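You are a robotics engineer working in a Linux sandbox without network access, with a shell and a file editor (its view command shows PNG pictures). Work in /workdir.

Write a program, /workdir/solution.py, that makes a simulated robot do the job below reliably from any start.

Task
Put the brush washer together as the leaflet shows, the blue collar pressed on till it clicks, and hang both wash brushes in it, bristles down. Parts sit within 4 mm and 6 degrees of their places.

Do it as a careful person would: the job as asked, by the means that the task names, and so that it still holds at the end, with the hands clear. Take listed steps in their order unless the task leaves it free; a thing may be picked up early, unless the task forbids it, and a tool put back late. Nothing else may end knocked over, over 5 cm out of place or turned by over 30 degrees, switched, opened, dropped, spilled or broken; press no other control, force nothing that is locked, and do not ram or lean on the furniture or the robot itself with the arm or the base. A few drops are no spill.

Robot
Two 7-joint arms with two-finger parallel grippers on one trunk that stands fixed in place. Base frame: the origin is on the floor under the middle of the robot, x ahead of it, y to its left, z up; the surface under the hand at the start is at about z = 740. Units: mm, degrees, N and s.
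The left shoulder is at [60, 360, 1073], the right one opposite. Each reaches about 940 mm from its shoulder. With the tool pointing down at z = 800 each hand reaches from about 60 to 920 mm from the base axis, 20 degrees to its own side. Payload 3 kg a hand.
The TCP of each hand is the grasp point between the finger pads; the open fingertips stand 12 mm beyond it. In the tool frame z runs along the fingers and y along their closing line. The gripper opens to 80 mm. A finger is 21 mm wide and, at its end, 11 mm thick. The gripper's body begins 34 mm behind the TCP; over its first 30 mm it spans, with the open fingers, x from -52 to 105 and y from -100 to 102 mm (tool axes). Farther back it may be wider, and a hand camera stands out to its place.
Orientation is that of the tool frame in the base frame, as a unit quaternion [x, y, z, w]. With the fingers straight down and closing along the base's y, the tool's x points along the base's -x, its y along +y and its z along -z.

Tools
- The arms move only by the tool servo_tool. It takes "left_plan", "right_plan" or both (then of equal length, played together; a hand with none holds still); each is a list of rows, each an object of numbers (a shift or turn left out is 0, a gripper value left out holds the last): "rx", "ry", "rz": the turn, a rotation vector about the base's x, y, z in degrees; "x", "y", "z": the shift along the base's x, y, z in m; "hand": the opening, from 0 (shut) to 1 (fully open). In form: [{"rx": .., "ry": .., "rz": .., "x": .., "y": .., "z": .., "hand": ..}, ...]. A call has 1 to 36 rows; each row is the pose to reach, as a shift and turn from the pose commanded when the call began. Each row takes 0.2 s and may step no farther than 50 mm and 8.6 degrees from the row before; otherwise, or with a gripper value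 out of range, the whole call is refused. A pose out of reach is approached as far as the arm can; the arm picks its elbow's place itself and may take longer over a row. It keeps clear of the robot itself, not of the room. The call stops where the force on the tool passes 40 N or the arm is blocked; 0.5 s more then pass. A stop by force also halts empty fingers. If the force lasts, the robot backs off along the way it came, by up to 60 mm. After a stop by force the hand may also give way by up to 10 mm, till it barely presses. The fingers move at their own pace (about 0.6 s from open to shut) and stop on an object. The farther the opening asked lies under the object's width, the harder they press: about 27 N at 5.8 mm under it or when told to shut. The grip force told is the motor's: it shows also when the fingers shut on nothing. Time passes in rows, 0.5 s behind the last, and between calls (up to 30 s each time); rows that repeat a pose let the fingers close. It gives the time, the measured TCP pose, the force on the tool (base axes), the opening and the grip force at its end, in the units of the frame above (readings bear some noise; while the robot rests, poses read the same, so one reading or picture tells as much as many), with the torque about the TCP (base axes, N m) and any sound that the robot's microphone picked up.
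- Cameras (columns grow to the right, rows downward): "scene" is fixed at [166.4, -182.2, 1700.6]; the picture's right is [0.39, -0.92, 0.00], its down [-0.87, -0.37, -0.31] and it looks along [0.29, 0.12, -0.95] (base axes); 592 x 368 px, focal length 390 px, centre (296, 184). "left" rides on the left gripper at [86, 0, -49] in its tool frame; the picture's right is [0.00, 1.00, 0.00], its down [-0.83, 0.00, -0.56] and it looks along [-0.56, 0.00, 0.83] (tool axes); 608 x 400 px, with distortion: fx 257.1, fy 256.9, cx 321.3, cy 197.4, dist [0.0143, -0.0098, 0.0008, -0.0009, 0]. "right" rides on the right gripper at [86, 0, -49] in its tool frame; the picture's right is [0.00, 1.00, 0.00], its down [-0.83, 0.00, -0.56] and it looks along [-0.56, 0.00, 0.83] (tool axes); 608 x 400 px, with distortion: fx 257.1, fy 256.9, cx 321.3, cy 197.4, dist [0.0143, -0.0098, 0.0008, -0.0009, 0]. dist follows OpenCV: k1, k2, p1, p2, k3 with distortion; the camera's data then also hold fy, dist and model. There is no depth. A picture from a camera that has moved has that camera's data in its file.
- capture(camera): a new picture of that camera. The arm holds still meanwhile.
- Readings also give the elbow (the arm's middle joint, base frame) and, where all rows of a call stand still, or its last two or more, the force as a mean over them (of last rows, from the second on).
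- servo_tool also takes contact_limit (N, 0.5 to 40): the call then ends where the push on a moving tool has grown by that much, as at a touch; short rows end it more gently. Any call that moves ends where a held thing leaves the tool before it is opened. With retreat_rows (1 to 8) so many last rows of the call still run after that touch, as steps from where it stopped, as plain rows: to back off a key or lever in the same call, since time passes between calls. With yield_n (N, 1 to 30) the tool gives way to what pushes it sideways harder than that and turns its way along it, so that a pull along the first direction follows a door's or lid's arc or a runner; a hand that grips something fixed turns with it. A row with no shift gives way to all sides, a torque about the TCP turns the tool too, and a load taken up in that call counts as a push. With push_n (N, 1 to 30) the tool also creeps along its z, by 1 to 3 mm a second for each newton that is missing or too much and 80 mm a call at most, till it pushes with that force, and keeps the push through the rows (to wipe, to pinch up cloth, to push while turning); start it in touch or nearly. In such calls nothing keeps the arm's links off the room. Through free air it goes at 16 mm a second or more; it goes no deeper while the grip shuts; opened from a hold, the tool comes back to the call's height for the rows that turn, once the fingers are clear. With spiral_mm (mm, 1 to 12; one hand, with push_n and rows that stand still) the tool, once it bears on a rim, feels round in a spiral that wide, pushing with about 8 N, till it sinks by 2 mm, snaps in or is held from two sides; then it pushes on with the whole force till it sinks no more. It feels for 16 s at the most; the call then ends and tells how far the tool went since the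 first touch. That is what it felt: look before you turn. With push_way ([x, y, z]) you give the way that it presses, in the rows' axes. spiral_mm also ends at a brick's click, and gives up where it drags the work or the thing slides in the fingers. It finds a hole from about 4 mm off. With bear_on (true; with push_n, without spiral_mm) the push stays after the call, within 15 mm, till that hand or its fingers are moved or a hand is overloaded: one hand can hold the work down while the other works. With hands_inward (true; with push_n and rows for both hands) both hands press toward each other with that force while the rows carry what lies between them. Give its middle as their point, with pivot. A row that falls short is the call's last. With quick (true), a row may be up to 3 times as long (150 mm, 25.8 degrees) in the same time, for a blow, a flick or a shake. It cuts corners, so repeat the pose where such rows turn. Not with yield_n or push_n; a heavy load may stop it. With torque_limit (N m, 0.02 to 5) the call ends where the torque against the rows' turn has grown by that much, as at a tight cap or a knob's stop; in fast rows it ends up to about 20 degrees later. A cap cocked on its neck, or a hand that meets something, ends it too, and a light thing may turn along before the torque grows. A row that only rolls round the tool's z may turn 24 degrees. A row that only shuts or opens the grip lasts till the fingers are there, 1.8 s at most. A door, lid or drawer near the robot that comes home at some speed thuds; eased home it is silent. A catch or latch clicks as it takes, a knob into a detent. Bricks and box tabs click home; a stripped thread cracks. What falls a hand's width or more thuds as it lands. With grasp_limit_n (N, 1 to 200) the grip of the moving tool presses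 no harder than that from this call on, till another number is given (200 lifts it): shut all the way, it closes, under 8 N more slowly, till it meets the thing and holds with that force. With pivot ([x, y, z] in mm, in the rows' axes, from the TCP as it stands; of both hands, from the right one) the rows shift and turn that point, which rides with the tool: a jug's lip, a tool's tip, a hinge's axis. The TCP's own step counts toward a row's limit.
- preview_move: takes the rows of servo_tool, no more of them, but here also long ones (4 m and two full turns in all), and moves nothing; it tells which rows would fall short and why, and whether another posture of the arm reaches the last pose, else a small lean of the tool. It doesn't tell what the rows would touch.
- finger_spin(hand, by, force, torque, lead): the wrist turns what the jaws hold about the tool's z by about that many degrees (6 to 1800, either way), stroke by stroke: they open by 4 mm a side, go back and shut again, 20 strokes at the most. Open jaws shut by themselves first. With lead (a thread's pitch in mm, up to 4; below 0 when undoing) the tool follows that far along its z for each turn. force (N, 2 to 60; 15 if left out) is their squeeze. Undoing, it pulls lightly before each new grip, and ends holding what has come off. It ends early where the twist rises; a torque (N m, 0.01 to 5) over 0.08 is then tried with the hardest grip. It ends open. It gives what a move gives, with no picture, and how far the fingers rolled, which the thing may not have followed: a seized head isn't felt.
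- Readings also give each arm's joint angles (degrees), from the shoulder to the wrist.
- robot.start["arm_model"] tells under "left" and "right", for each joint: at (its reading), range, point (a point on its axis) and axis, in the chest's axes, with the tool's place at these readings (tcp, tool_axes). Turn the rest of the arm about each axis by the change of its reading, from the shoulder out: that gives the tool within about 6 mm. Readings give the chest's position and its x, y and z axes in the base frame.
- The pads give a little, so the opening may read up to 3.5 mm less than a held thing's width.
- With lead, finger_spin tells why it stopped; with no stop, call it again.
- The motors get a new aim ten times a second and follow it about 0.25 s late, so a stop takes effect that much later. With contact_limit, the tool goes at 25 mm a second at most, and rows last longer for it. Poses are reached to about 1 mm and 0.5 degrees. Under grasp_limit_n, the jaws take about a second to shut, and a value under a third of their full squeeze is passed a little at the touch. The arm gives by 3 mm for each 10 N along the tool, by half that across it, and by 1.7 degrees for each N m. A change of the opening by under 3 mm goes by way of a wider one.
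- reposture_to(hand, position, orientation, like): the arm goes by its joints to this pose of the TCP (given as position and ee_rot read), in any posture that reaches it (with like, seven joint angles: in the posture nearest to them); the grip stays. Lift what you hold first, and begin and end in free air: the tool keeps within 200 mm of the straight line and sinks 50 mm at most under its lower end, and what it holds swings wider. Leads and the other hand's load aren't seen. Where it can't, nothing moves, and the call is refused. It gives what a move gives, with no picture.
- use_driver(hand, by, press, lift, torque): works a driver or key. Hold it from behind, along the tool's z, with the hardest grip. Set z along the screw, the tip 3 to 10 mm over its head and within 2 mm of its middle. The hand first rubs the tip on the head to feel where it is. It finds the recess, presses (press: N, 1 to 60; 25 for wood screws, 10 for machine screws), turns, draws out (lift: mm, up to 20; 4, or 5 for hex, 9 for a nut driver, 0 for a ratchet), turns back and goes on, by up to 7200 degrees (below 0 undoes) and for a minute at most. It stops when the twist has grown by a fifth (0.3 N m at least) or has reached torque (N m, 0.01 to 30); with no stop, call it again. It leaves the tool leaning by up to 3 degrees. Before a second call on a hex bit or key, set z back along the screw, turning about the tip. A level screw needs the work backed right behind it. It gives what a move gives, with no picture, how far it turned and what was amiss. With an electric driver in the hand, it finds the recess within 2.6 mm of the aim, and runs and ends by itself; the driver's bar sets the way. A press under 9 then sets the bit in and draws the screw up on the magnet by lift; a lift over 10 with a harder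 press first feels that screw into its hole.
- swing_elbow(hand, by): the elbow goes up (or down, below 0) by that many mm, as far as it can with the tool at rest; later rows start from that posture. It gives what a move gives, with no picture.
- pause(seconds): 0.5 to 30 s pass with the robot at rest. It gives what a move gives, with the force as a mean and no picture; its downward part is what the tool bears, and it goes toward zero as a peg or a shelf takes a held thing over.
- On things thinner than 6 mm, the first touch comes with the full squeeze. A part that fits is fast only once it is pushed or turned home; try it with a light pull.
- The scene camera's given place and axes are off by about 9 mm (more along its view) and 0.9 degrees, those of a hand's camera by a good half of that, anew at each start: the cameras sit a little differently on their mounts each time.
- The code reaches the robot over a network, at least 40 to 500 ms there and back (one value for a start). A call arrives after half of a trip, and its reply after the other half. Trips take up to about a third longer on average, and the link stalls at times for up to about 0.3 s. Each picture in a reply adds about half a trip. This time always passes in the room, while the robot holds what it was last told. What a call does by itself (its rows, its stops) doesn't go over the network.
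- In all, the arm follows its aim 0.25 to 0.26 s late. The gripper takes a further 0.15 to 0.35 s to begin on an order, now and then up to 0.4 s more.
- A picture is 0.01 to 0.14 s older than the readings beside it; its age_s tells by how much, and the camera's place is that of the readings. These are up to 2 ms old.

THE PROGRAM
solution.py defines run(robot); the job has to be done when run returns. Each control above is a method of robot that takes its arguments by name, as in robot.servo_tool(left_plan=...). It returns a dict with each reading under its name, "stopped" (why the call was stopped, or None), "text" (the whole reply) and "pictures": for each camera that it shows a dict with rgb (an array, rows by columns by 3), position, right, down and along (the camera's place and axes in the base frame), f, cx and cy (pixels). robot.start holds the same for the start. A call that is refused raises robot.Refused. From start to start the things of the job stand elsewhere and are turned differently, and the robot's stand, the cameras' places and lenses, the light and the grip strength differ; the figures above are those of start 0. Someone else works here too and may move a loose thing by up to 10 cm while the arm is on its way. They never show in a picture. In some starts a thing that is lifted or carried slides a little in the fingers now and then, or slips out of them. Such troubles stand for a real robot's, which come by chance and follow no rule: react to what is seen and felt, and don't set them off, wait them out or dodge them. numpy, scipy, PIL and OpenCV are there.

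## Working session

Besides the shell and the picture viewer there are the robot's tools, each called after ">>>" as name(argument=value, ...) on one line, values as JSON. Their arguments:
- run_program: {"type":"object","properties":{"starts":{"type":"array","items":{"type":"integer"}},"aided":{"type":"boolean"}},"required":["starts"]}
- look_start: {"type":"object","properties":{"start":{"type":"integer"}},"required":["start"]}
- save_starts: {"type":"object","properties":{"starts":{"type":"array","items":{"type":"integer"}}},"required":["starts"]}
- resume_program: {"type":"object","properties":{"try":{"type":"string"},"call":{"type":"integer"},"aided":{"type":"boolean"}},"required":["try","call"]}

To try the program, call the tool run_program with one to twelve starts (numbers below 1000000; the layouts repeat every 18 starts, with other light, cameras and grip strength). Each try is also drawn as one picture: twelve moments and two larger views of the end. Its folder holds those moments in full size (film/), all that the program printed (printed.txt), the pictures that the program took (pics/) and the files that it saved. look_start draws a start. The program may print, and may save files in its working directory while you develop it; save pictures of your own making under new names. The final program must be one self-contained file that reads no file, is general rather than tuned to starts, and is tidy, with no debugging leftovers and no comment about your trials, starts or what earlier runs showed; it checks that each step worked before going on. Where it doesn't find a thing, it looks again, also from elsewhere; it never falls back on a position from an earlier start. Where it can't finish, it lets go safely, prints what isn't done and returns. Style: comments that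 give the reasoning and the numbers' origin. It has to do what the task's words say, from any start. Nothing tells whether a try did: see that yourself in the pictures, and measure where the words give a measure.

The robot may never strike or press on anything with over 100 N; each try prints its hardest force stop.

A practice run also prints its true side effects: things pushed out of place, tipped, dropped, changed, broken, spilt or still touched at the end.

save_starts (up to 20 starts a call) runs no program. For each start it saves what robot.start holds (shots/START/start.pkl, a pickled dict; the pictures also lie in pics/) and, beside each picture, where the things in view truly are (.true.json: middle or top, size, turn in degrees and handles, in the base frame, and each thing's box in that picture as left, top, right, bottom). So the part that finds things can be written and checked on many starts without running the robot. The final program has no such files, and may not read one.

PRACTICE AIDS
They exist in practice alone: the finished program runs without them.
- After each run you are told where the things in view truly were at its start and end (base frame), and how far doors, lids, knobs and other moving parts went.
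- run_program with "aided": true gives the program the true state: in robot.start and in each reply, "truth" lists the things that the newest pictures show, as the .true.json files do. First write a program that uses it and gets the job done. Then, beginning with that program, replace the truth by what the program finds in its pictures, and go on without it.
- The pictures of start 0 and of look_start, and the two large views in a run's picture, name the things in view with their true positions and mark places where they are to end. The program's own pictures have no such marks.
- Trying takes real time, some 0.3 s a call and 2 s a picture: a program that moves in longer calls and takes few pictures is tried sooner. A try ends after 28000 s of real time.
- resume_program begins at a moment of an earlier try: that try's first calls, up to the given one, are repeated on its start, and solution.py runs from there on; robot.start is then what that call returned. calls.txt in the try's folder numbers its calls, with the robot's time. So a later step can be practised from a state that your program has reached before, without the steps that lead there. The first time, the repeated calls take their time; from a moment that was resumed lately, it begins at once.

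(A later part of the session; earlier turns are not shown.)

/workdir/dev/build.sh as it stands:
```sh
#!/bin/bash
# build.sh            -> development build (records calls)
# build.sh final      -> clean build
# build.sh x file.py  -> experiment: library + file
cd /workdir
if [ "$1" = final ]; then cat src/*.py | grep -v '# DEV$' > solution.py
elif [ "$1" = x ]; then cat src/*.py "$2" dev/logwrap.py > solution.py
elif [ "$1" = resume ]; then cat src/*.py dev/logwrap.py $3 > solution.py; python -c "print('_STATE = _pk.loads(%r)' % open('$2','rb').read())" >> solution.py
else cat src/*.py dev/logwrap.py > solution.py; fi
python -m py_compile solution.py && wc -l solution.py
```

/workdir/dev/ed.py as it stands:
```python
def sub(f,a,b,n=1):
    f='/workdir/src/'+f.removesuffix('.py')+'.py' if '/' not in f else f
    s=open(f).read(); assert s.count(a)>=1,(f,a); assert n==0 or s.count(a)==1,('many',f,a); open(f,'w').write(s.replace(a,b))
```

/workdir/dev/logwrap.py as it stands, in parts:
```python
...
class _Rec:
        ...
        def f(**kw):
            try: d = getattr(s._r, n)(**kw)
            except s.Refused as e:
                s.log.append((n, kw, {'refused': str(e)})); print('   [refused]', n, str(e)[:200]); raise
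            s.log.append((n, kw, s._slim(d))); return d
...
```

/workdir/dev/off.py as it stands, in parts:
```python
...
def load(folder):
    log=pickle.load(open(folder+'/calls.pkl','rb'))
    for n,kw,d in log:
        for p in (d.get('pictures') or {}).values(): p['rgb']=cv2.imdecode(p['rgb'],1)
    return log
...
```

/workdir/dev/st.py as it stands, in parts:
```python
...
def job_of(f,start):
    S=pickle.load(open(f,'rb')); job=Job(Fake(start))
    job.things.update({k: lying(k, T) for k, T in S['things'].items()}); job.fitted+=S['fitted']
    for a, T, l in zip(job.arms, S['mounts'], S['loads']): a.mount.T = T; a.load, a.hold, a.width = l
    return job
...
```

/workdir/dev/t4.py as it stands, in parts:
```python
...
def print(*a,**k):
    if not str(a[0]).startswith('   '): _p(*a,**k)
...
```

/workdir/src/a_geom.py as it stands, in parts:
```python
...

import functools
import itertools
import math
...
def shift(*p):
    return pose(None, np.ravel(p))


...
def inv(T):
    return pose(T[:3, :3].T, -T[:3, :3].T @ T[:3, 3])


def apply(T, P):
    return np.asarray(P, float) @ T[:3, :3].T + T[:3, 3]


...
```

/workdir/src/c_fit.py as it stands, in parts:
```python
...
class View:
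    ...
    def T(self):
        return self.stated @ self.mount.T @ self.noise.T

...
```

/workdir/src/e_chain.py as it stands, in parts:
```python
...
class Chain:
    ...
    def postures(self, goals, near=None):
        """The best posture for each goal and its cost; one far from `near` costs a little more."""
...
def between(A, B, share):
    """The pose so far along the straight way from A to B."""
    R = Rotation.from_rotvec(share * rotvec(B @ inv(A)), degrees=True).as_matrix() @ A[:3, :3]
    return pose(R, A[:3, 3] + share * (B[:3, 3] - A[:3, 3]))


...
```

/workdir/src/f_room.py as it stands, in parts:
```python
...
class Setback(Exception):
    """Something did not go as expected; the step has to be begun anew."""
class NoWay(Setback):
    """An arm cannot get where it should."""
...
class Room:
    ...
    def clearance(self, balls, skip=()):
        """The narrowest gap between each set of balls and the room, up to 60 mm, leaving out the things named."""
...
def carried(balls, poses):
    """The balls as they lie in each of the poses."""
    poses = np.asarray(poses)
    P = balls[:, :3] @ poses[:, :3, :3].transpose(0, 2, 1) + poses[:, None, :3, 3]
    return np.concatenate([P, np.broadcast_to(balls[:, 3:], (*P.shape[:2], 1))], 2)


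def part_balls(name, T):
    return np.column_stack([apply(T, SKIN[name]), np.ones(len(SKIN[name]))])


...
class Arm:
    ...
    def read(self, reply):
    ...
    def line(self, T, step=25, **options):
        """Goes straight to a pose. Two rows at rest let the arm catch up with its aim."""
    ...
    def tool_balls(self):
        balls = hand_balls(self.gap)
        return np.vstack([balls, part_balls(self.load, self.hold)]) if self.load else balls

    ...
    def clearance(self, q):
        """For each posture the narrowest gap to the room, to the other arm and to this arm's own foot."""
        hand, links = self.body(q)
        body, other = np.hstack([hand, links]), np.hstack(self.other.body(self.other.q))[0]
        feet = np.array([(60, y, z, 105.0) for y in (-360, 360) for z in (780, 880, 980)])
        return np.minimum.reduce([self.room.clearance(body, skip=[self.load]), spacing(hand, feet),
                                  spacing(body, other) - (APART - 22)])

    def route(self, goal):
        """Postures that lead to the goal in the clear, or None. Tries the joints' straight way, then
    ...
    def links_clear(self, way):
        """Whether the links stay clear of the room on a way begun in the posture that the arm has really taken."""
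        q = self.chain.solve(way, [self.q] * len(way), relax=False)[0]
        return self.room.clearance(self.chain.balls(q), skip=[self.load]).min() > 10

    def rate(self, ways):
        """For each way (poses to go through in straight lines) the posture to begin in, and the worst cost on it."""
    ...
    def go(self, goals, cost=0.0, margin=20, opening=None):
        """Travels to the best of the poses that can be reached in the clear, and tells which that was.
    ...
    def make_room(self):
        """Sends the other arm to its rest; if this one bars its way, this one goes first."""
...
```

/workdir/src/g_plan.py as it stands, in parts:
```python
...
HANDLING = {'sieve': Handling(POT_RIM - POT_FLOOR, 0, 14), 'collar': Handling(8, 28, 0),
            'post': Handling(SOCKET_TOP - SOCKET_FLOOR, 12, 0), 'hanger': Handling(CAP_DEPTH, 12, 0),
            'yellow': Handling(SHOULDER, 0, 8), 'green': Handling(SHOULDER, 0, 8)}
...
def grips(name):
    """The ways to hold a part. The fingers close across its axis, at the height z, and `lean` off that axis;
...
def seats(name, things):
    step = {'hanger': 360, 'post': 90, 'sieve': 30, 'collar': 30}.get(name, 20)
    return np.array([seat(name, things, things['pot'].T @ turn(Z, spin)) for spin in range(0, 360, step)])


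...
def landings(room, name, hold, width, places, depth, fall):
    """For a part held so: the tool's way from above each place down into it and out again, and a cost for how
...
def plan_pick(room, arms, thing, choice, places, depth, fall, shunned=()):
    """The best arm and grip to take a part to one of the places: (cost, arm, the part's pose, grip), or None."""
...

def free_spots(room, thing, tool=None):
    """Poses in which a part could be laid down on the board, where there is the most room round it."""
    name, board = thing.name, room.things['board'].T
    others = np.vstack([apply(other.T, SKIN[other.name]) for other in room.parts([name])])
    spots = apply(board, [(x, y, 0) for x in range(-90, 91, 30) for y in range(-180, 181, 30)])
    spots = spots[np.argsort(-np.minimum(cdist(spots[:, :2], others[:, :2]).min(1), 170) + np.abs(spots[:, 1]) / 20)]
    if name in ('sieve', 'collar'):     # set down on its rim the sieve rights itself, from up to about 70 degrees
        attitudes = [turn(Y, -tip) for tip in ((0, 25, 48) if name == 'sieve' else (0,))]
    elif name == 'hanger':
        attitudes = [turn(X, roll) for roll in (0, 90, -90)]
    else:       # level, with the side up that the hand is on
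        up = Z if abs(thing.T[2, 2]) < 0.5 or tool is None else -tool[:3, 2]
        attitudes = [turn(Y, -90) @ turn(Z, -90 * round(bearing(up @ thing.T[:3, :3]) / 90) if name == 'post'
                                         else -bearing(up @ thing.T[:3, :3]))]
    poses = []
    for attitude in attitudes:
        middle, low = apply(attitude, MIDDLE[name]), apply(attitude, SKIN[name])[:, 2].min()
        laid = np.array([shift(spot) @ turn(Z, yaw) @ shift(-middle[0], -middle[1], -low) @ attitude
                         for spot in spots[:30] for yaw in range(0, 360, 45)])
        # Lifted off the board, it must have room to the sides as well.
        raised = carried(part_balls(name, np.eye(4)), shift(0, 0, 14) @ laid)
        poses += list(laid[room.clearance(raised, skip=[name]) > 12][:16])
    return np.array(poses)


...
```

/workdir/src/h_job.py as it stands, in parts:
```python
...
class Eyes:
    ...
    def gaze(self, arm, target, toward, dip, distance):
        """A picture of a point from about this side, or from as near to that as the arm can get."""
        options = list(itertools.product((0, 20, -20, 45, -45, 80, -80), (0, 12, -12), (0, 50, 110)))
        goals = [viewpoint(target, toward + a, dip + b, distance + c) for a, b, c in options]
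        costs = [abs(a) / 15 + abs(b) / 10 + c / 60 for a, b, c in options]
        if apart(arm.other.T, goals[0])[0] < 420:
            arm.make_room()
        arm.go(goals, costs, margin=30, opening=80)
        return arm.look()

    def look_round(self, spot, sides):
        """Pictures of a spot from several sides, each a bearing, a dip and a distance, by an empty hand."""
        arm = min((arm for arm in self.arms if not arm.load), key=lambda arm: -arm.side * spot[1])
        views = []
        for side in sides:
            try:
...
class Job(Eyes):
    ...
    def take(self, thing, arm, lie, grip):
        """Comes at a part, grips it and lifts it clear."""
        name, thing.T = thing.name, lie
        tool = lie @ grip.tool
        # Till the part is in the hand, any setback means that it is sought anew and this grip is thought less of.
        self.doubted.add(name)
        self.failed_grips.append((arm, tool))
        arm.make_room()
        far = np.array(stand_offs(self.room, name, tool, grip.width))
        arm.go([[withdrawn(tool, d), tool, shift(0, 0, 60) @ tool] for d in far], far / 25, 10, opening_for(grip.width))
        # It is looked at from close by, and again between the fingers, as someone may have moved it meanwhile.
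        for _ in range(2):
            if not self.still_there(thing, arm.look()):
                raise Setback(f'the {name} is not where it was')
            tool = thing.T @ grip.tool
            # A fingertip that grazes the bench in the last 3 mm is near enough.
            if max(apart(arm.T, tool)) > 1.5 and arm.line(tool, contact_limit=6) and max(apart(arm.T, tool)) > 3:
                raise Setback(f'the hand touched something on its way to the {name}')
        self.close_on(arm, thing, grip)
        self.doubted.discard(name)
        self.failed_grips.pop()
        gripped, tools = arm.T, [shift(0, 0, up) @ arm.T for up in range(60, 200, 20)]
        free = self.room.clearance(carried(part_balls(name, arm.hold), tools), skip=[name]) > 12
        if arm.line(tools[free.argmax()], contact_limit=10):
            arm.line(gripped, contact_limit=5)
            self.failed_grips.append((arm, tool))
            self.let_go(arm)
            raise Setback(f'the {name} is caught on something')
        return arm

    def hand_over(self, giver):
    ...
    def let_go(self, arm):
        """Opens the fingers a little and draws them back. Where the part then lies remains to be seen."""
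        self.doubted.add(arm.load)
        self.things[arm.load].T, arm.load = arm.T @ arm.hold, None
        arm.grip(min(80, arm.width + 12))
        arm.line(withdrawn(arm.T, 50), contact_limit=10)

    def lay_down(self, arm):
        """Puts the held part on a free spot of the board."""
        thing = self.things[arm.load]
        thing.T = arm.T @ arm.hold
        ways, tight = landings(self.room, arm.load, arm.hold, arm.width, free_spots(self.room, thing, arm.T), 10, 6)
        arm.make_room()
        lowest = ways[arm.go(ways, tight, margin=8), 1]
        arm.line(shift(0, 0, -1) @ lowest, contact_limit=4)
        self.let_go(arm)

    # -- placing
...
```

View /workdir/runs/034_start57/film.png

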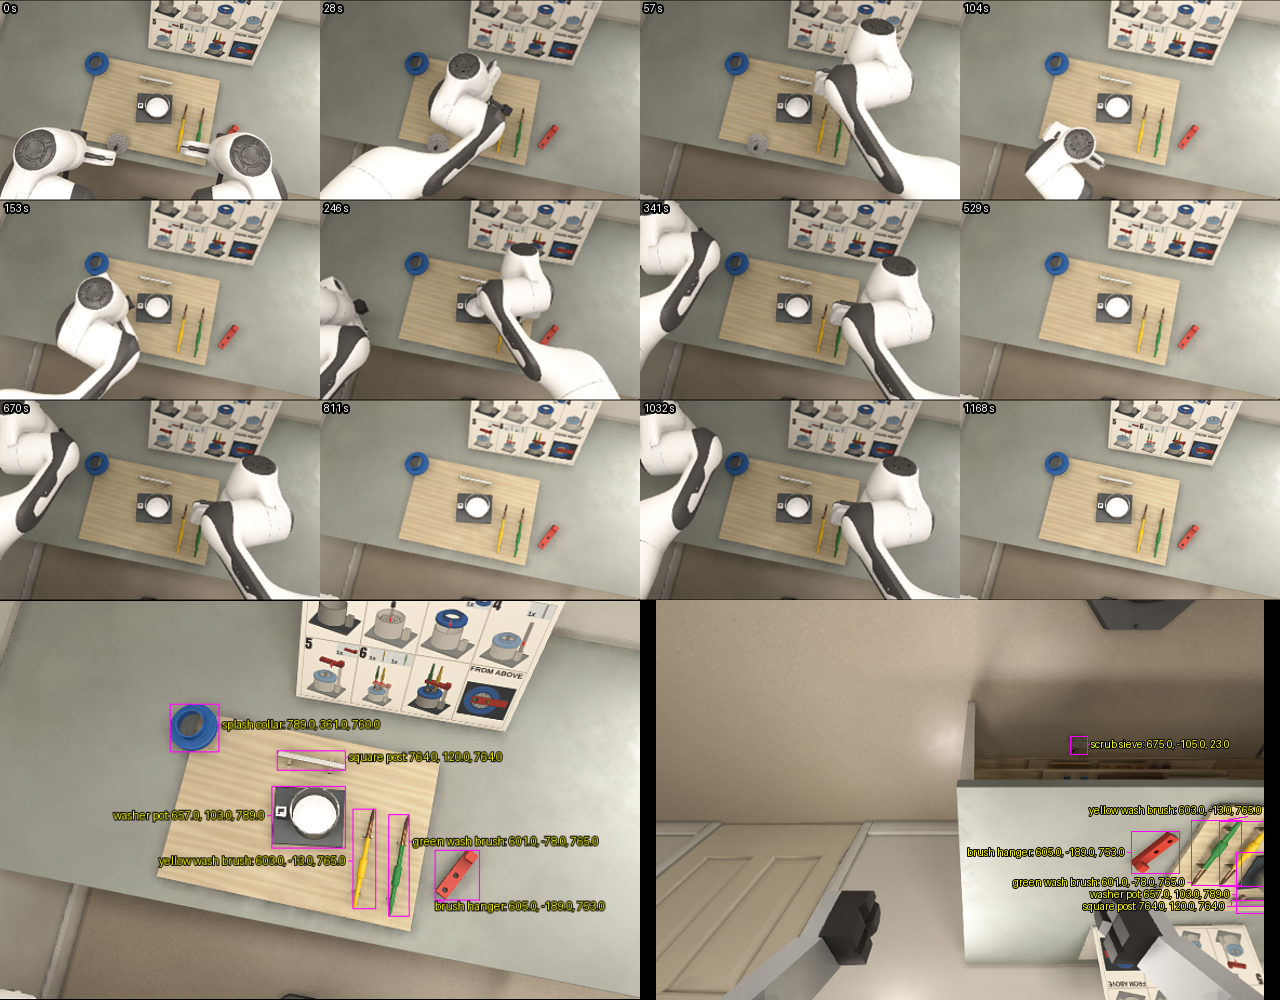

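```bash
cd /workdir/dev; cat st.py; cat t23.py; cat t40.py | head -30; grep -h "plan " ../runs/033_*/log.txt | awk '{print $2, $3, $5}' | sort | awk '{a[$1]=a[$1]" "$3} END{for(k in a) print k, a[k]}'
```

```text
from off import *
from fake import Fake
def job_of(f,start):
    S=pickle.load(open(f,'rb')); job=Job(Fake(start))
    job.things.update({k: lying(k, T) for k, T in S['things'].items()}); job.fitted+=S['fitted']
    for a, T, l in zip(job.arms, S['mounts'], S['loads']): a.mount.T = T; a.load, a.hold, a.width = l
    return job
def view_at(log,job,i):
    st=next(log[k][2] for k in range(i,-1,-1) if 'left_position' in log[k][2]); h=log[i][1]['camera']
    for a in job.arms: a.read(st)
    return View(log[i][2]['pictures'][h],h,job.arms[h=='right'].mount,{a.hand:a.T for a in job.arms},{a.hand:a.gap for a in job.arms})
from st import *
run,st,name=sys.argv[1],int(sys.argv[2]),sys.argv[3]; n=int(run.split('start')[1])%18
job=job_of(f'../runs/{run}/state_{st}.pkl',n); th=job.things[name]; H=HANDLING[name]; print(th.T)
t=time.time(); print(len(open_grips(job.room,th,grips(name)+makeshifts(name))),'grips')
print('direct',plan_pick(job.room,job.arms,th,grips(name),seats(name,job.things),H.depth,H.fall) is not None, time.time()-t)
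print('detour',plan_pick(job.room,job.arms,th,grips(name)+makeshifts(name),free_spots(job.room,th),10,6) is not None, time.time()-t)
import glob,re,sys,collections
D={'sieve':64.8,'collar':8,'post':34,'hanger':22,'yellow':99.3,'green':99.3}
S=collections.defaultdict(list)
for pat in sys.argv[1:]:
  for f in sorted(glob.glob(f'../runs/{pat}_start*/log.txt')):
    name=None; seq=[]
    for l in open(f):
        if m:=re.match(r'   held (\w+)',l): name=m[1]
        if m:=re.match(r'   (lowered|spiral|pressed) h (-?[\d.]+)',l):
            w=re.search(r"touch': \[(.*?)\]",l); seq.append(m[1][0]+'%.0f'%float(m[2])+(('('+w[1].replace(' ','')+')') if w else ''))
        if (l.startswith('   in place') or l.startswith('!!')) and seq: S[name].append((f.split('/')[2].replace('_start',':'),seq)); seq=[]
for n,rows in S.items():
    odd=[(r,s) for r,s in rows if sum(x[0]=='l' for x in s)>1]
    print(n,len(rows),'first time',len(rows)-len(odd))
    for r,s in odd[:22]: print('    ',r,' '.join(s))
sieve  1.3 1.4 1.4 1.4 1.5 1.5 1.6 2.0 2.2 6.5 2.0 2.4 2.5 3.5
yellow  12.3 16.5 16.6 19.6 5.0 5.1 5.3 5.6 5.9 7.2 7.5 7.8 8.1 9.1 5.3 5.4 7.9
hanger  2.3 2.6 2.7 2.3 2.3 2.4 2.5 2.5 2.6 2.8 2.9 4.0 4.6 5.5
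post  11.5 16.4 4.9 5.3 5.5 5.7 5.9 6.1 6.1 8.2 5.2 5.2 5.7 5.9 6.0 6.2 6.3 7.3
green  4.7 4.9 5.0 5.1 5.2 6.3 5.5 5.5 5.5 5.8 5.9 6.2
collar  1.8 2.0 2.0 2.0 2.2 2.3 2.3 2.4 2.4 2.5 2.6 3.0 3.0
```

```bash
cd /workdir; cat src/e_chain.py
```

```text
# ------------------------------------------------------------------ the arms

DOWN = frame(-Z, -X)        # fingers straight down, camera toward the robot
MOUNT = frame((-0.5623, 0, 0.8269), Y, (86, 0, -48.7))      # the hand camera in the tool frame, as stated


def hand_balls(gap):
    """The hand as balls (x, y, z, radius) in the tool frame, from the stated sizes and its pictures."""
    balls = []
    for side in (1, -1):
        # A finger's pad, its inner side and its back, which slopes outward by about 30 degrees.
        for z, out, radius in ((9, 3, 3), (3, 3, 3), (-4, 3, 3), (-11, 10, 4), (-19, 15, 5), (-28, 20, 6),
                               (9, 9.5, 3), (3, 13, 3), (-4, 17, 3), (-11, 20, 4), (-19, 23, 5), (-28, 27, 6)):
            balls += [(x * (10.5 - radius), side * (gap / 2 + out), z, radius) for x in (-1, 0, 1)]
        balls += [(x, side * (gap / 2 + out), 11, 1) for x in (-9.5, 9.5) for out in (1, 10)]      # the tip's corners
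    # Its body is a block 64 wide and 204 long that begins 34 behind the TCP; small balls fill out its edges.
    # It is taken 3 to 6 mm larger, as a slight turn of the hand moves its ends a good deal.
    balls += [(0, y, z, 35) for y in np.linspace(-72, 72, 7) for z in (-65, -97)]
    balls += [(x, y, -42, 13) for x in (-24, 24) for y in np.linspace(-95, 95, 15)]
    balls += [(x, y, z, 14) for y in (-95, 95) for x, z in [(-8, -42), (8, -42)] + list(
        itertools.product((-24, 24), (-42, -56, -70, -86, -102, -118)))]
    balls += [(x, y, z, 5) for x in (-47, -36) for y in (-11, 0, 11) for z in (-41, -55, -68)]     # the box at its back
    balls += [(abs(y) / 5 - 44, y, z, 11) for y in (-78, -56, -34, 34, 56, 78) for z in (-45, -64)]     # and its flanks
    # The camera on its bracket, and the wrist.
    balls += [(89, y, -53, 17) for y in (-4, 4)] + [(x, 0, -52 - 0.47 * (95 - x), 8) for x in (35, 50, 65)]
    balls += [(0, 0, -135, 48), (45, -45, -132, 28), (45, 45, -132, 28), (0, 0, -195, 55), (0, 0, -250, 55)]
    return np.array(balls, float)


class Chain:
    """One arm's joints, from robot.start['arm_model']."""

    EASY = np.array([5, -10, 0, 130, 0, 60, -45.0])         # a posture with the elbow up, as the arms start
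    SPAN = np.array([70, 90, 45, 90, 130, 130, 350.0])      # how readily each joint may leave it

    def __init__(self, model, chest, side):
        self.side = side        # 1 for the left arm, -1 for its mirror image on the right
        self.zero = np.array(model['at'], float)
        self.low, self.high = np.array(model['range'], float).T
        self.points = apply(chest, model['point'])
        self.axes = unit(np.array(model['axis']) @ chest[:3, :3].T)
        x, _, z = np.array(model['tool_axes'], float)
        self.tool = chest @ frame(z, x, model['tcp'])

    def forward(self, q):
        """For rows of joint angles: the tool's poses, and the joints' places and axes."""
        q = np.radians(np.atleast_2d(q) - self.zero)
        T, places, axes = np.tile(np.eye(4), (len(q), 1, 1)), [], []
        for i in range(7):
            places.append(T[:, :3, :3] @ self.points[i] + T[:, :3, 3])
            axes.append(T[:, :3, :3] @ self.axes[i])
            K = np.cross(np.eye(3), self.axes[i])
            R = np.eye(3) + np.sin(q[:, i, None, None]) * K + (1 - np.cos(q[:, i, None, None])) * (K @ K)
            joint = np.tile(np.eye(4), (len(q), 1, 1))
            joint[:, :3, :3], joint[:, :3, 3] = R, self.points[i] - R @ self.points[i]
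            T = T @ joint
        return T @ self.tool, np.stack(places, 1), np.stack(axes, 1)

    def balls(self, q):
        """The arm's links between shoulder and wrist as balls, for each row of joint angles."""
        tools, at, axes = self.forward(q)
        bend = at[:, 3] + 82 * unit(np.cross(axes[:, 3], axes[:, 4])) * np.sign(
            ((at[:, 4] - at[:, 3]) * np.cross(axes[:, 3], axes[:, 4])).sum(1, keepdims=True))
        balls = [(at[:, 1] + s * (at[:, 2] - at[:, 1]), r) for s, r in ((0, 100), (0.35, 80), (0.7, 80))]
        balls += [(at[:, 3], 100)] + [(bend + s * (at[:, 4] - bend), 72) for s in (0.25, 0.45, 0.65, 0.85, 1)]
        # The forearm passes beside the wrist, and reaches 135 mm out along its cross axis.
        forearm, aside = unit(bend - at[:, 5]), self.side * unit(np.cross(tools[:, :3, 2], at[:, 6] - at[:, 5]))
        balls += [(at[:, 5] + back * forearm + out * aside, r) for back, out, r in (
            (0, 82, 74), (60, 85, 58), (120, 72, 52), (180, 45, 58))]
        return np.stack([np.column_stack([centre, np.full(len(at), r)]) for centre, r in balls], 1)

    def strain(self, q):
        """How awkward postures are, and its slope: far from the easy one, or near a joint's end."""
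        under, over = np.maximum(self.low + 30 - q, 0) / 18, np.maximum(q - self.high + 30, 0) / 18
        away = (q - self.EASY) / self.SPAN
        return (away ** 2 + under ** 2 + over ** 2).sum(-1), 2 * away / self.SPAN + (over - under) / 9

    def solve(self, goals, seeds, relax=True):
        """Joint angles for each goal pose, starting from its seed, and their cost (inf if out of reach)."""
        goals, q = np.asarray(goals), np.array(seeds, float)
        for step in range(60 if relax else 12):
            T, at, axes = self.forward(q)
            # Turns are weighed by a lever of 300 mm so that they compare with shifts.
            J = np.concatenate([np.cross(axes, T[:, None, :3, 3] - at) / 300, axes], 2).transpose(0, 2, 1)
            miss = np.hstack([(goals[:, :3, 3] - T[:, :3, 3]) / 300, Rotation.from_matrix(
                goals[:, :3, :3] @ T[:, :3, :3].transpose(0, 2, 1)).as_rotvec()])
            JJ = J @ J.transpose(0, 2, 1)
            back = J.transpose(0, 2, 1) @ np.linalg.inv(JJ + 1e-3 * np.eye(6))
            dq = np.degrees(back @ miss[..., None])[..., 0]
            if relax and step < 52:
                dq -= 150 * ((np.eye(7) - back @ J) @ self.strain(q)[1][..., None])[..., 0]
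            dq /= np.maximum(1, np.abs(dq).max(1, keepdims=True) / 20)
            q = np.clip(q + dq, self.low + 6, self.high - 6)
        # Near a singular posture small corrections of the tool would take large joint moves.
        cost = self.strain(q)[0] + (0.15 / np.sqrt(np.linalg.eigvalsh(JJ)[:, 0] + 1e-9)) ** 2
        return q, np.where(np.linalg.norm(miss, axis=1) < 0.004, cost, np.inf)

    def postures(self, goals, near=None):
        """The best posture for each goal and its cost; one far from `near` costs a little more."""
        seeds = [self.EASY + (0, 0, 0, 0, a, 0, b) for a in (-50, 50) for b in (-110, 0, 110)]
        seeds += [] if near is None else [near]
        q, cost = self.solve(np.repeat(goals, len(seeds), 0), np.tile(seeds, (len(goals), 1)))
        if near is not None:
            cost += np.linalg.norm(q - near, axis=1) / 400
        q, cost = q.reshape(len(goals), -1, 7), cost.reshape(len(goals), -1)
        return q[np.arange(len(goals)), cost.argmin(1)], cost.min(1)


def between(A, B, share):
    """The pose so far along the straight way from A to B."""
    R = Rotation.from_rotvec(share * rotvec(B @ inv(A)), degrees=True).as_matrix() @ A[:3, :3]
    return pose(R, A[:3, 3] + share * (B[:3, 3] - A[:3, 3]))


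def apart(A, B):
    return norm(A[:3, 3] - B[:3, 3]), norm(rotvec(A @ inv(B)))


def paced(way, step):
    """Poses along a way, easing in and out, at most `step` mm and 7.5 degrees apart (a row may turn by 8.6)."""
    lengths = [max(d / step, a / 7.5, 1e-6) for d, a in (apart(A, B) for A, B in zip(way, way[1:]))]
    ends = np.r_[0, np.cumsum(lengths)]
    count = int(np.ceil(ends[-1])) + (2 if ends[-1] > 0.3 else 0)
    speed = np.minimum(1, np.minimum(np.arange(count) + 1, count - np.arange(count)) / 3 + 0.17)
    index = np.interp(np.cumsum(speed) / speed.sum() * ends[-1], ends, np.arange(len(way)))
    legs = np.minimum(index.astype(int), len(way) - 2)
    return [between(way[leg], way[leg + 1], i - leg) for i, leg in zip(index, legs)]
```

```bash
cd /workdir/dev; cat > t41.py <<'EOF'
# where loads are carried, relative to the board's near edge
from off import *
import glob
for pat in sys.argv[1:]:
  for d in sorted(glob.glob(f'../runs/{pat}_start*')):
    log=pickle.load(open(d+'/calls.pkl','rb'))
    sts=sorted(glob.glob(d+'/state_*.pkl'),key=lambda f:int(f.split('_')[-1][:-4]))
    B=inv(pickle.load(open(sts[1],'rb'))['things']['board'])
    prev=log[0][2]; out=[]; cur={}
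    for i,(n,kw,r) in enumerate(log[1:],1):
        if 'left_position' not in r: continue
        for h in ('left','right'):
            held=1<prev[h+'_finger_gap']<70 and prev[h+'_grasp_force']>8
            if held:
                P=[np.array(prev[h+'_position'])+1000*np.array([w['x'],w['y'],w['z']]) for w in kw.get(h+'_plan',[])]+[np.array(r[h+'_position'])]
                cur.setdefault(h,[prev[h+'_finger_gap'],[]])[1].extend(apply(B,np.array(P)))
            elif h in cur:
                g,P=cur.pop(h); P=np.array(P); out.append('%.0f:x0 %.0f min %.0f top %.0f'%(g,P[0,0],P[:,0].min(),P[:,2].max()))
        prev=r
    print(d[8:],' | '.join(out))
EOF
OMP_NUM_THREADS=1 python t41.py 033 034 | cut -c1-260
```

```text
033_start78 12:x0 -86 min -106 top 214 | 58:x0 129 min -106 top 231 | 9:x0 110 min -45 top 261 | 18:x0 -51 min -51 top 211 | 13:x0 -77 min -93 top 307 | 13:x0 -77 min -190 top 342
033_start79 12:x0 -83 min -117 top 211 | 56:x0 42 min -116 top 202 | 9:x0 110 min -173 top 222 | 18:x0 177 min -175 top 209 | 7:x0 7 min 6 top 78 | 13:x0 92 min -124 top 295 | 13:x0 -77 min -94 top 293
033_start80 12:x0 -189 min -189 top 210 | 58:x0 -75 min -75 top 164 | 10:x0 110 min 8 top 262 | 18:x0 154 min 8 top 212 | 13:x0 -76 min -76 top 305 | 13:x0 -77 min -129 top 342
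033_start81 12:x0 -137 min -137 top 213 | 57:x0 66 min -89 top 162 | 9:x0 109 min -101 top 275 | 18:x0 74 min -99 top 209 | 13:x0 -78 min -88 top 345 | 13:x0 -79 min -83 top 344
033_start82 12:x0 -51 min -51 top 213 | 4:x0 -12 min -102 top 105 | 12:x0 -102 min -103 top 213 | 57:x0 108 min -30 top 161 | 9:x0 110 min 30 top 292 | 18:x0 110 min 32 top 263 | 18:x0 74 min 29 top 300 | 13:x0 -77 min -78 top 305 | 13:x0 -79 min -80 top 293
033_start83 12:x0 -167 min -167 top 212 | 58:x0 115 min 16 top 189 | 9:x0 109 min 108 top 79 | 9:x0 110 min 55 top 271 | 9:x0 150 min -131 top 189 | 9:x0 -75 min -84 top 174 | 18:x0 150 min 18 top 210 | 13:x0 -78 min -78 top 345 | 13:x0 -77 min -77 top 293
033_start84 12:x0 -76 min -76 top 212 | 57:x0 86 min 2 top 161 | 9:x0 110 min -36 top 261 | 18:x0 134 min -38 top 209 | 13:x0 -76 min -77 top 333 | 13:x0 -76 min -76 top 294
033_start85 12:x0 -167 min -167 top 212 | 58:x0 150 min -109 top 229 | 9:x0 110 min -102 top 176 | 18:x0 120 min -100 top 210 | 7:x0 6 min 5 top 78 | 13:x0 82 min -96 top 343 | 13:x0 -76 min -109 top 294
033_start86 12:x0 -46 min -101 top 213 | 58:x0 127 min -100 top 233 | 9:x0 110 min -53 top 175 | 18:x0 52 min -58 top 208 | 7:x0 6 min 6 top 215 | 13:x0 92 min -86 top 295 | 13:x0 -77 min -125 top 343
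033_start87 12:x0 -1 min -84 top 209 | 58:x0 143 min -84 top 227 | 9:x0 111 min -91 top 177 | 18:x0 57 min -91 top 211 | 13:x0 -77 min -82 top 342 | 13:x0 -78 min -80 top 343
033_start88 12:x0 -76 min -78 top 213 | 58:x0 39 min -12 top 159 | 57:x0 9 min -11 top 187 | 9:x0 110 min 35 top 320 | 18:x0 189 min 30 top 211 | 13:x0 -77 min -78 top 343 | 13:x0 -76 min -77 top 343
033_start89 12:x0 -206 min -206 top 206 | 58:x0 111 min -17 top 161 | 9:x0 110 min -84 top 343 | 18:x0 135 min 135 top 86 | 18:x0 131 min -76 top 208 | 6:x0 -134 min -135 top 401 | 13:x0 -78 min -78 top 407
034_start54 12:x0 -81 min -81 top 194 | 12:x0 2 min 2 top 159 | 12:x0 1 min 1 top 194 | 57:x0 80 min 4 top 190 | 9:x0 110 min -51 top 289 | 18:x0 170 min -195 top 339 | 13:x0 -77 min -169 top 359 | 13:x0 -76 min -76 top 295
034_start55 12:x0 -45 min -335 top 359 | 58:x0 139 min 3 top 161 | 9:x0 110 min -366 top 399 | 19:x0 -156 min -157 top 209 | 13:x0 -75 min -75 top 333 | 13:x0 -76 min -76 top 293
034_start56 12:x0 10 min -270 top 340 | 58:x0 95 min -222 top 339 | 9:x0 111 min -70 top 175 | 19:x0 -40 min -74 top 209 | 7:x0 8 min 7 top 223 | 13:x0 58 min -108 top 295 | 13:x0 -77 min -199 top 344
034_start57 12:x0 -172 min -173 top 131
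034_start58 12:x0 -174 min -174 top 210 | 58:x0 94 min -291 top 339 | 9:x0 110 min -74 top 264 | 19:x0 102 min -75 top 209 | 8:x0 -38 min -38 top 78
034_start59 12:x0 -181 min -181 top 211 | 58:x0 110 min -273 top 339 | 9:x0 110 min -49 top 176 | 18:x0 203 min -53 top 212 | 13:x0 -78 min -273 top 349 | 13:x0 -76 min -100 top 343
```

```bash
cd /workdir/dev; cat ed.py; cat > /tmp/e.py <<'EOF'
from ed import *
sub('h_job', '''        gripped, tools = arm.T, [shift(0, 0, up) @ arm.T for up in range(60, 200, 20)]
        free = self.room.clearance(carried(part_balls(name, arm.hold), tools), skip=[name]) > 12
        if arm.line(tools[free.argmax()], contact_limit=10):
            arm.line(gripped, contact_limit=5)
            self.failed_grips.append((arm, tool))
            self.let_go(arm)
            raise Setback(f'the {name} is caught on something')
        return arm
''', '''        way = [arm.T, *lift_off(self.room, arm)]
        for reached, goal in enumerate(way[1:]):
            if arm.line(goal, contact_limit=10):
                for back in way[reached::-1]:
                    arm.line(back, contact_limit=5)
                self.failed_grips.append((arm, tool))
                self.let_go(arm)
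                raise Setback(f'the {name} is caught on something')
        return arm
''')
sub('g_plan', '''def free_spots(room, thing, tool=None):
    """Poses in which a part could be laid down on the board, where there is the most room round it."""
''', '''def lift_off(room, arm):
    """The tool's poses that lift a part clear. The bench ends 30 mm before the board, so a part that lies near
    there is first brought inward, rather than be raised where it could fall to the floor."""
    name, board, way = arm.load, room.things['board'].T, []
    lacking, low = -80 - apply(inv(board), room.things[name].middle)[0], shift(0, 0, 20) @ arm.T
    for share, aside in itertools.product((1, 0.7, 0.4), (0, 0.6, -0.6)) if lacking > 30 else ():
        inside = shift(share * lacking * (board[:3, 0] + aside * board[:3, 1])) @ low
        track = np.array([between(low, inside, far) for far in (0.3, 0.6, 1)] + [shift(0, 0, 40) @ inside])
        if room.clearance(carried(arm.tool_balls(), track), skip=[name]).min() > 6 and arm.links_clear(track):
            way = [low, inside]
            break
    tools = [shift(0, 0, up) @ (shift(0, 0, -20) @ way[-1] if way else arm.T) for up in range(60, 200, 20)]
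    return way + [tools[(room.clearance(carried(part_balls(name, arm.hold), tools), skip=[name]) > 12).argmax()]]


def free_spots(room, thing, tool=None, count=16):
    """Poses in which a part could be laid down on the board, where there is the most room round it."""
''')
sub('g_plan', "skip=[name]) > 12][:16])", "skip=[name]) > 12][:count])")
sub('h_job', '''        ways, tight = landings(self.room, arm.load, arm.hold, arm.width, free_spots(self.room, thing, arm.T), 10, 6)
        arm.make_room()
        lowest = ways[arm.go(ways, tight, margin=8), 1]
        arm.line(shift(0, 0, -1) @ lowest, contact_limit=4)
        self.let_go(arm)
''', '''        arm.make_room()
        for count in (16, 240):     # the roomiest spots, or else any
            spots = free_spots(self.room, thing, arm.T, count)
            ways, tight = landings(self.room, arm.load, arm.hold, arm.width, spots, 10, 6)
            with contextlib.suppress(NoWay):
                arm.line(shift(0, 0, -1) @ ways[arm.go(ways, tight, margin=8), 1], contact_limit=4)
                return self.let_go(arm)
        raise NoWay(f'the {arm.load} cannot be laid down')
''')
sub('a_geom', "import functools\n", "import contextlib\nimport functools\n")
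EOF
python /tmp/e.py 2>&1 | tail -3; cat fake.py | head -50; cat off.py
```

```text
def sub(f,a,b,n=1):
    f='/workdir/src/'+f.removesuffix('.py')+'.py' if '/' not in f else f
    s=open(f).read(); assert s.count(a)>=1,(f,a); assert n==0 or s.count(a)==1,('many',f,a); open(f,'w').write(s.replace(a,b))
  File "/tmp/e.py", line 1, in <module>
    from ed import *
ModuleNotFoundError: No module named 'ed'
# kinematic stand-in for quick checks of the planner
from off import *
class Fake:
    class Refused(Exception): pass
    def __init__(s,n):
        s.start=pickle.load(open(f'/workdir/shots/{n}/start.pkl','rb')); s.d=dict(s.start,text='',stopped=None); s.rows=0
        s.ch={h:Chain(s.start['arm_model'][h],pose(np.array(s.start['chest axes']).T,s.start['chest position']),1 if h=='left' else -1) for h in('left','right')}
    def pause(s,seconds): return dict(s.d)
    def servo_tool(s,left_plan=None,right_plan=None,**kw):
        h='left' if left_plan else 'right'; T0=pose(Rotation.from_quat(s.d[h+'_ee_rot']).as_matrix(),s.d[h+'_position']); q=np.array(s.d[h+'_joint angles']); P=T0
        for r in left_plan or right_plan:
            T=pose(Rotation.from_rotvec([r['rx'],r['ry'],r['rz']],degrees=True).as_matrix()@T0[:3,:3],T0[:3,3]+1000*np.array([r['x'],r['y'],r['z']]))
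            d,a=apart(T,P); assert d<=50 and a<=8.6,(d,a); P=T; s.rows+=1
            q=s.ch[h].solve([T],[q],relax=False)[0][0]
            if 'hand' in r: s.d[h+'_finger_gap']=r['hand']*80
        T=s.ch[h].forward(q)[0][0]
        s.d.update({h+'_position':T[:3,3],h+'_ee_rot':Rotation.from_matrix(T[:3,:3]).as_quat(),h+'_joint angles':q}); return dict(s.d)
    def reposture_to(s,hand,position,orientation,like):
        s.d.update({hand+'_position':position,hand+'_ee_rot':orientation,hand+'_joint angles':like}); return dict(s.d)
    def capture(s,camera): return s.start
if __name__=='__main__':
    r=Fake(int(sys.argv[1])); exec(open('/workdir/dev/x_survey.py').read()); _pk=pickle
    r.log=[(0,0,{'truth':json.load(open(f))['things']}) for f in glob.glob(f'/workdir/shots/{sys.argv[1]}/**/*.true.json',recursive=True)]
    t=time.time(); run(r); print(time.time()-t,r.rows)
import pickle,sys,time,glob,json
for f in sorted(glob.glob('/workdir/src/*.py')): exec(compile(open(f).read(),f,'exec'))
np.set_printoptions(suppress=True,linewidth=170,precision=2)
def draw(views,things,out='/workdir/dev/v.png',zoom=2,cols=3,crop=True,mask=False,maxw=1500):
    ims=[]
    for v in views:
        im=v.rgb[:,:,::-1].copy()
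        if mask: im[v.open==0]//=2
        im=cv2.resize(im,None,fx=zoom,fy=zoom,interpolation=cv2.INTER_CUBIC); al=[]
        for t in things:
            _,p,n=v.outline(t,things); al.append(p)
            for u in p: cv2.circle(im,tuple(int(round(a)) for a in (u+0.5)*zoom-0.5),1 if zoom>1.5 else 0,(0,255,0) if t.name!='green' else (255,0,255),-1)
        al=np.vstack(al) if al else []
        if crop and len(al):
            lo=np.maximum(al.min(0)*zoom-25,0).astype(int); hi=(al.max(0)*zoom+25).astype(int); im=im[lo[1]:hi[1],lo[0]:hi[0]]
        ims.append(im[::-1,::-1])
    H=max(i.shape[0] for i in ims); W=max(i.shape[1] for i in ims)
    ims=[cv2.copyMakeBorder(i,0,H-i.shape[0],0,W-i.shape[1],0) for i in ims]
    while len(ims)%cols: ims.append(np.zeros_like(ims[0]))
    im=np.vstack([np.hstack(ims[i:i+cols]) for i in range(0,len(ims),cols)]); s=min(1,maxw/max(im.shape))
    cv2.imwrite(out,cv2.resize(im,None,fx=s,fy=s,interpolation=cv2.INTER_AREA))
def load(folder):
    log=pickle.load(open(folder+'/calls.pkl','rb'))
    for n,kw,d in log:
        for p in (d.get('pictures') or {}).values(): p['rgb']=cv2.imdecode(p['rgb'],1)
    return log
def views_of(log):
    M={h:Unknown(np.eye(4),(5,5,5,.7,.7,.7)) for h in('left','right')}; V=[]; truth={}
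    for n,kw,d in log:
        for t in d.get('truth') or []: truth.setdefault(t['name'],t)
        if 'left_position' in d: st=d
        if n=='capture':
            h=kw['camera']; V.append(View(d['pictures'][h],h,M[h],{k:pose(Rotation.from_quat(st[k+'_ee_rot']).as_matrix(),st[k+'_position']) for k in M},{k:st[k+'_finger_gap'] for k in M}))
    return V,M,truth
NAMES=dict(pot='washer pot',sieve='scrub sieve',post='square post',hanger='brush hanger',green='green wash brush',yellow='yellow wash brush',collar='splash collar',board='brush washer board',leaflet='brush washer leaflet')
def tell(t,truth,sc=0):
    k=truth.get(NAMES[t.name]) if t else None
    if t is None: print('   none'); return
    m=t.middle
    print('  %-8s score %.2f at %s yaw %.0f tilt %.1f'%(t.name,sc,m.round(1),bearing(t.T[:3,0]),angle(t.T[:3,2],Z)), '' if not k else '| off %s truth yaw %s tilt %s'%((m-k['centre']).round(1),k['yaw'],k.get('tilt')))
_extra=lambda a:''
```

```bash
cd /workdir/dev; sed -i 's|    tools = \[shift(0, 0, up) @ (shift(0, 0, -20) @ way\[-1\] if way else arm.T) for up in range(60, 200, 20)\]|    tools = [shift(0, 0, up) @ (way[-1] if way else low) for up in range(40, 180, 20)]|' /tmp/e.py; PYTHONPATH=. python /tmp/e.py; cat > t42.py <<'EOF'
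from st import *
# lay-down when stuck
log=load('../runs/034_start58'); job=job_of('../runs/034_start58/state_151.pkl',58%18)
st=next(log[k][2] for k in range(151,-1,-1) if 'left_position' in log[k][2])
job.arms[0].robot.d.update({k:v for k,v in st.items() if k!='pictures'})
for a in job.arms: a.read(st)
t=time.time()
try: job.lay_down(job.arms[0]); print('laid',job.things['yellow'].middle)
except Setback as e: print(e)
print(time.time()-t)
# lift-offs
for run in ('033_start80','033_start81','033_start83','033_start85','033_start89','034_start57','034_start58','034_start59','034_start55'):
  for name in ('sieve','hanger'):
    f=sorted(glob.glob(f'../runs/{run}/state_*.pkl'),key=lambda f:int(f.split('_')[-1][:-4]))[1]
    job=job_of(f,int(run.split('start')[1])%18); th=job.things[name]; H=HANDLING[name]; B=inv(job.things['board'].T)
    if apply(B,th.middle)[0]>-105: continue
    p=plan_pick(job.room,job.arms,th,grips(name),seats(name,job.things),H.depth,H.fall)
    _,arm,lie,g=p; th.T=lie; arm.T=lie@g.tool; arm.q=arm.chain.postures([arm.T])[0][0]; arm.load,arm.hold,arm.width,arm.gap=name,g.hold,g.width,g.width
    print(run,name,apply(B,th.middle).round(),[apply(B,T[:3,3]).round() for T in [arm.T]+lift_off(job.room,arm)])
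EOF
OMP_NUM_THREADS=1 python t42.py | grep -v "plan "
```

```text
the yellow cannot be laid down
1.7388639450073242
033_start80 sieve [-173.  -52.    5.] [array([-190.,  -47.,   67.]), array([-190.,  -47.,  127.])]
033_start81 sieve [-137.  201.   12.] [array([-137.,  201.,   77.]), array([-137.,  201.,   97.]), array([-80., 201.,  97.]), array([-80., 201., 137.])]
033_start83 sieve [-151.  139.    8.] [array([-167.,  133.,   71.]), array([-167.,  133.,   91.]), array([-96., 133.,  91.]), array([-96., 133., 131.])]
033_start85 sieve [-154.  177.    9.] [array([-166.,  186.,   72.]), array([-166.,  186.,   92.]), array([-92., 186.,  92.]), array([-93., 186., 132.])]
033_start89 sieve [-169.   73.    8.] [array([-208.,   72.,   60.]), array([-208.,   72.,  120.])]
034_start57 sieve [-155.   89.    8.] [array([-172.,   84.,   71.]), array([-172.,   84.,   91.]), array([-97.,  84.,  91.]), array([-97.,  84., 131.])]
034_start58 sieve [-158.  192.    8.] [array([-173.,  184.,   71.]), array([-173.,  184.,   91.]), array([-95., 184.,  91.]), array([-95., 184., 131.])]
034_start59 sieve [-166.  224.    5.] [array([-182.,  233.,   67.]), array([-182.,  233.,  127.])]Traceback (most recent call last):
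  File "/workdir/dev/t42.py", line 18, in <module>
    _,arm,lie,g=p; th.T=lie; arm.T=lie@g.tool; arm.q=arm.chain.postures([arm.T])[0][0]; arm.load,arm.hold,arm.width,arm.gap=name,g.hold,g.width,g.width
    ^^^^^^^^^^^
TypeError: cannot unpack non-iterable NoneType object
```

```bash
cd /workdir/dev; cat > /tmp/e.py <<'EOF'
from ed import *
sub('g_plan', '''    name, board, way = arm.load, room.things['board'].T, []
    lacking, low = -80 - apply(inv(board), room.things[name].middle)[0], shift(0, 0, 20) @ arm.T
    for share, aside in itertools.product((1, 0.7, 0.4), (0, 0.6, -0.6)) if lacking > 30 else ():
        inside = shift(share * lacking * (board[:3, 0] + aside * board[:3, 1])) @ low
        track = np.array([between(low, inside, far) for far in (0.3, 0.6, 1)] + [shift(0, 0, 40) @ inside])
        if room.clearance(carried(arm.tool_balls(), track), skip=[name]).min() > 6 and arm.links_clear(track):
            way = [low, inside]
            break
    tools = [shift(0, 0, up) @ (way[-1] if way else low) for up in range(40, 180, 20)]
    return way + [tools[(room.clearance(carried(part_balls(name, arm.hold), tools), skip=[name]) > 12).argmax()]]
''', '''    name, board = arm.load, room.things['board'].T
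    balls, lacking = part_balls(name, arm.hold), -80 - apply(inv(board), room.things[name].middle)[0]

    def raised(tool, least):
        tools = [shift(0, 0, up) @ tool for up in range(least, 200, 20)]
        return tools[(room.clearance(carried(balls, tools), skip=[name]) > 12).argmax()]

    if lacking > 30:
        low = raised(arm.T, 16)
        for share, aside in itertools.product((1, 0.7, 0.4), (0, 0.6, -0.6)):
            inside = shift(share * lacking * (board[:3, 0] + aside * board[:3, 1])) @ low
            track = np.array([between(low, inside, far) for far in (0.3, 0.6, 1)] + [raised(inside, 40)])
            if room.clearance(carried(arm.tool_balls(), track), skip=[name]).min() > 6 and arm.links_clear(track):
                return [low, inside, track[-1]]
    return [raised(arm.T, 60)]
''')
sub('g_plan', "for up in range(least, 200, 20)]", "for up in range(least, 200, 10)]")
EOF
PYTHONPATH=. python /tmp/e.py; python - <<'EOF'
s=open('t42.py').read()
s=s.replace("    _,arm,lie,g=p;","    if not p: continue\n    _,arm,lie,g=p;")
s=s.replace("t=time.time()\n","""t=time.time()
arm=job.arms[0]; th=job.things['yellow']; th.T=arm.T@arm.hold
sp=free_spots(job.room,th,arm.T,240); ways,tight=landings(job.room,'yellow',arm.hold,arm.width,sp,10,6); print(len(sp),np.isfinite(tight).sum(), arm.clearance(arm.q), job.room.clearance(carried(arm.tool_balls(),[arm.T]),skip=['yellow']))
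ok=np.isfinite(tight); q,c=arm.rate(ways[ok]); print(np.isfinite(c).sum(), (arm.clearance(q)>8).sum(), [arm.route(x) is not None for x in q[np.isfinite(c)][:8]])
""",1)
open('t42.py','w').write(s)
EOF
OMP_NUM_THREADS=1 python t42.py | grep -v "plan "
```

```text
174 0 [35.45] [35.77]Traceback (most recent call last):
  File "/workdir/dev/t42.py", line 10, in <module>
    ok=np.isfinite(tight); q,c=arm.rate(ways[ok]); print(np.isfinite(c).sum(), (arm.clearance(q)>8).sum(), [arm.route(x) is not None for x in q[np.isfinite(c)][:8]])
                               ~~~~~~~~^^^^^^^^^^
  File "/workdir/src/f_room.py", line 257, in rate
    first, cost = self.chain.postures(ways[:, 0], self.q)
                  ~~~~~~~~~~~~~~~~~~~^^^^^^^^^^^^^^^^^^^^
  File "/workdir/src/e_chain.py", line 107, in postures
    q, cost = q.reshape(len(goals), -1, 7), cost.reshape(len(goals), -1)
              ~~~~~~~~~^^^^^^^^^^^^^^^^^^^
ValueError: cannot reshape array of size 0 into shape (0,newaxis,7)
```

```bash
cd /workdir/dev; cat > /tmp/e.py <<'EOF'
from ed import *
sub('h_job', '''        for count in (16, 240):     # the roomiest spots, or else any
            spots = free_spots(self.room, thing, arm.T, count)
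            ways, tight = landings(self.room, arm.load, arm.hold, arm.width, spots, 10, 6)
''', '''        # If the roomiest spots won't do, any will; and fingertips that reach past the part may let go a little higher.
        for count, fall in ((16, 6), (16, 12), (240, 16)):
            spots = free_spots(self.room, thing, arm.T, count)
            ways, tight = landings(self.room, arm.load, arm.hold, arm.width, spots, 10, fall)
''')
EOF
PYTHONPATH=. python /tmp/e.py; sed -i '/^ok=np.isfinite/d' t42.py; OMP_NUM_THREADS=1 python t42.py | grep -v "plan "
```

```text
174 0 [35.45] [35.77]
laid [693.81 258.8  768.53]
2.6720969676971436
033_start80 sieve [-173.  -52.    5.] [array([-190.,  -47.,   67.]), array([-190.,  -47.,   93.]), array([-97., -47.,  93.]), array([-97., -47., 133.])]
033_start81 sieve [-137.  201.   12.] [array([-137.,  201.,   77.]), array([-137.,  201.,   93.]), array([-80., 201.,  93.]), array([-80., 201., 133.])]
033_start83 sieve [-151.  139.    8.] [array([-167.,  133.,   71.]), array([-167.,  133.,   97.]), array([-96., 133.,  97.]), array([-96., 133., 137.])]
033_start85 sieve [-154.  177.    9.] [array([-166.,  186.,   72.]), array([-166.,  186.,   98.]), array([-92., 186.,  98.]), array([-93., 186., 138.])]
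033_start89 sieve [-169.   73.    8.] [array([-208.,   72.,   60.]), array([-208.,   72.,  120.])]
034_start57 sieve [-155.   89.    8.] [array([-172.,   84.,   71.]), array([-172.,   84.,   97.]), array([-97.,  84.,  97.]), array([-97.,  84., 137.])]
034_start58 sieve [-158.  192.    8.] [array([-173.,  184.,   71.]), array([-173.,  184.,   97.]), array([-95., 184.,  97.]), array([-95., 184., 137.])]
034_start59 sieve [-166.  224.    5.] [array([-182.,  233.,   67.]), array([-182.,  233.,   93.]), array([-95., 233.,  93.]), array([-95., 233., 133.])]
```

```bash
cd /workdir
dev/build.sh x dev/x_late.py
```

```text
2145 solution.py
```

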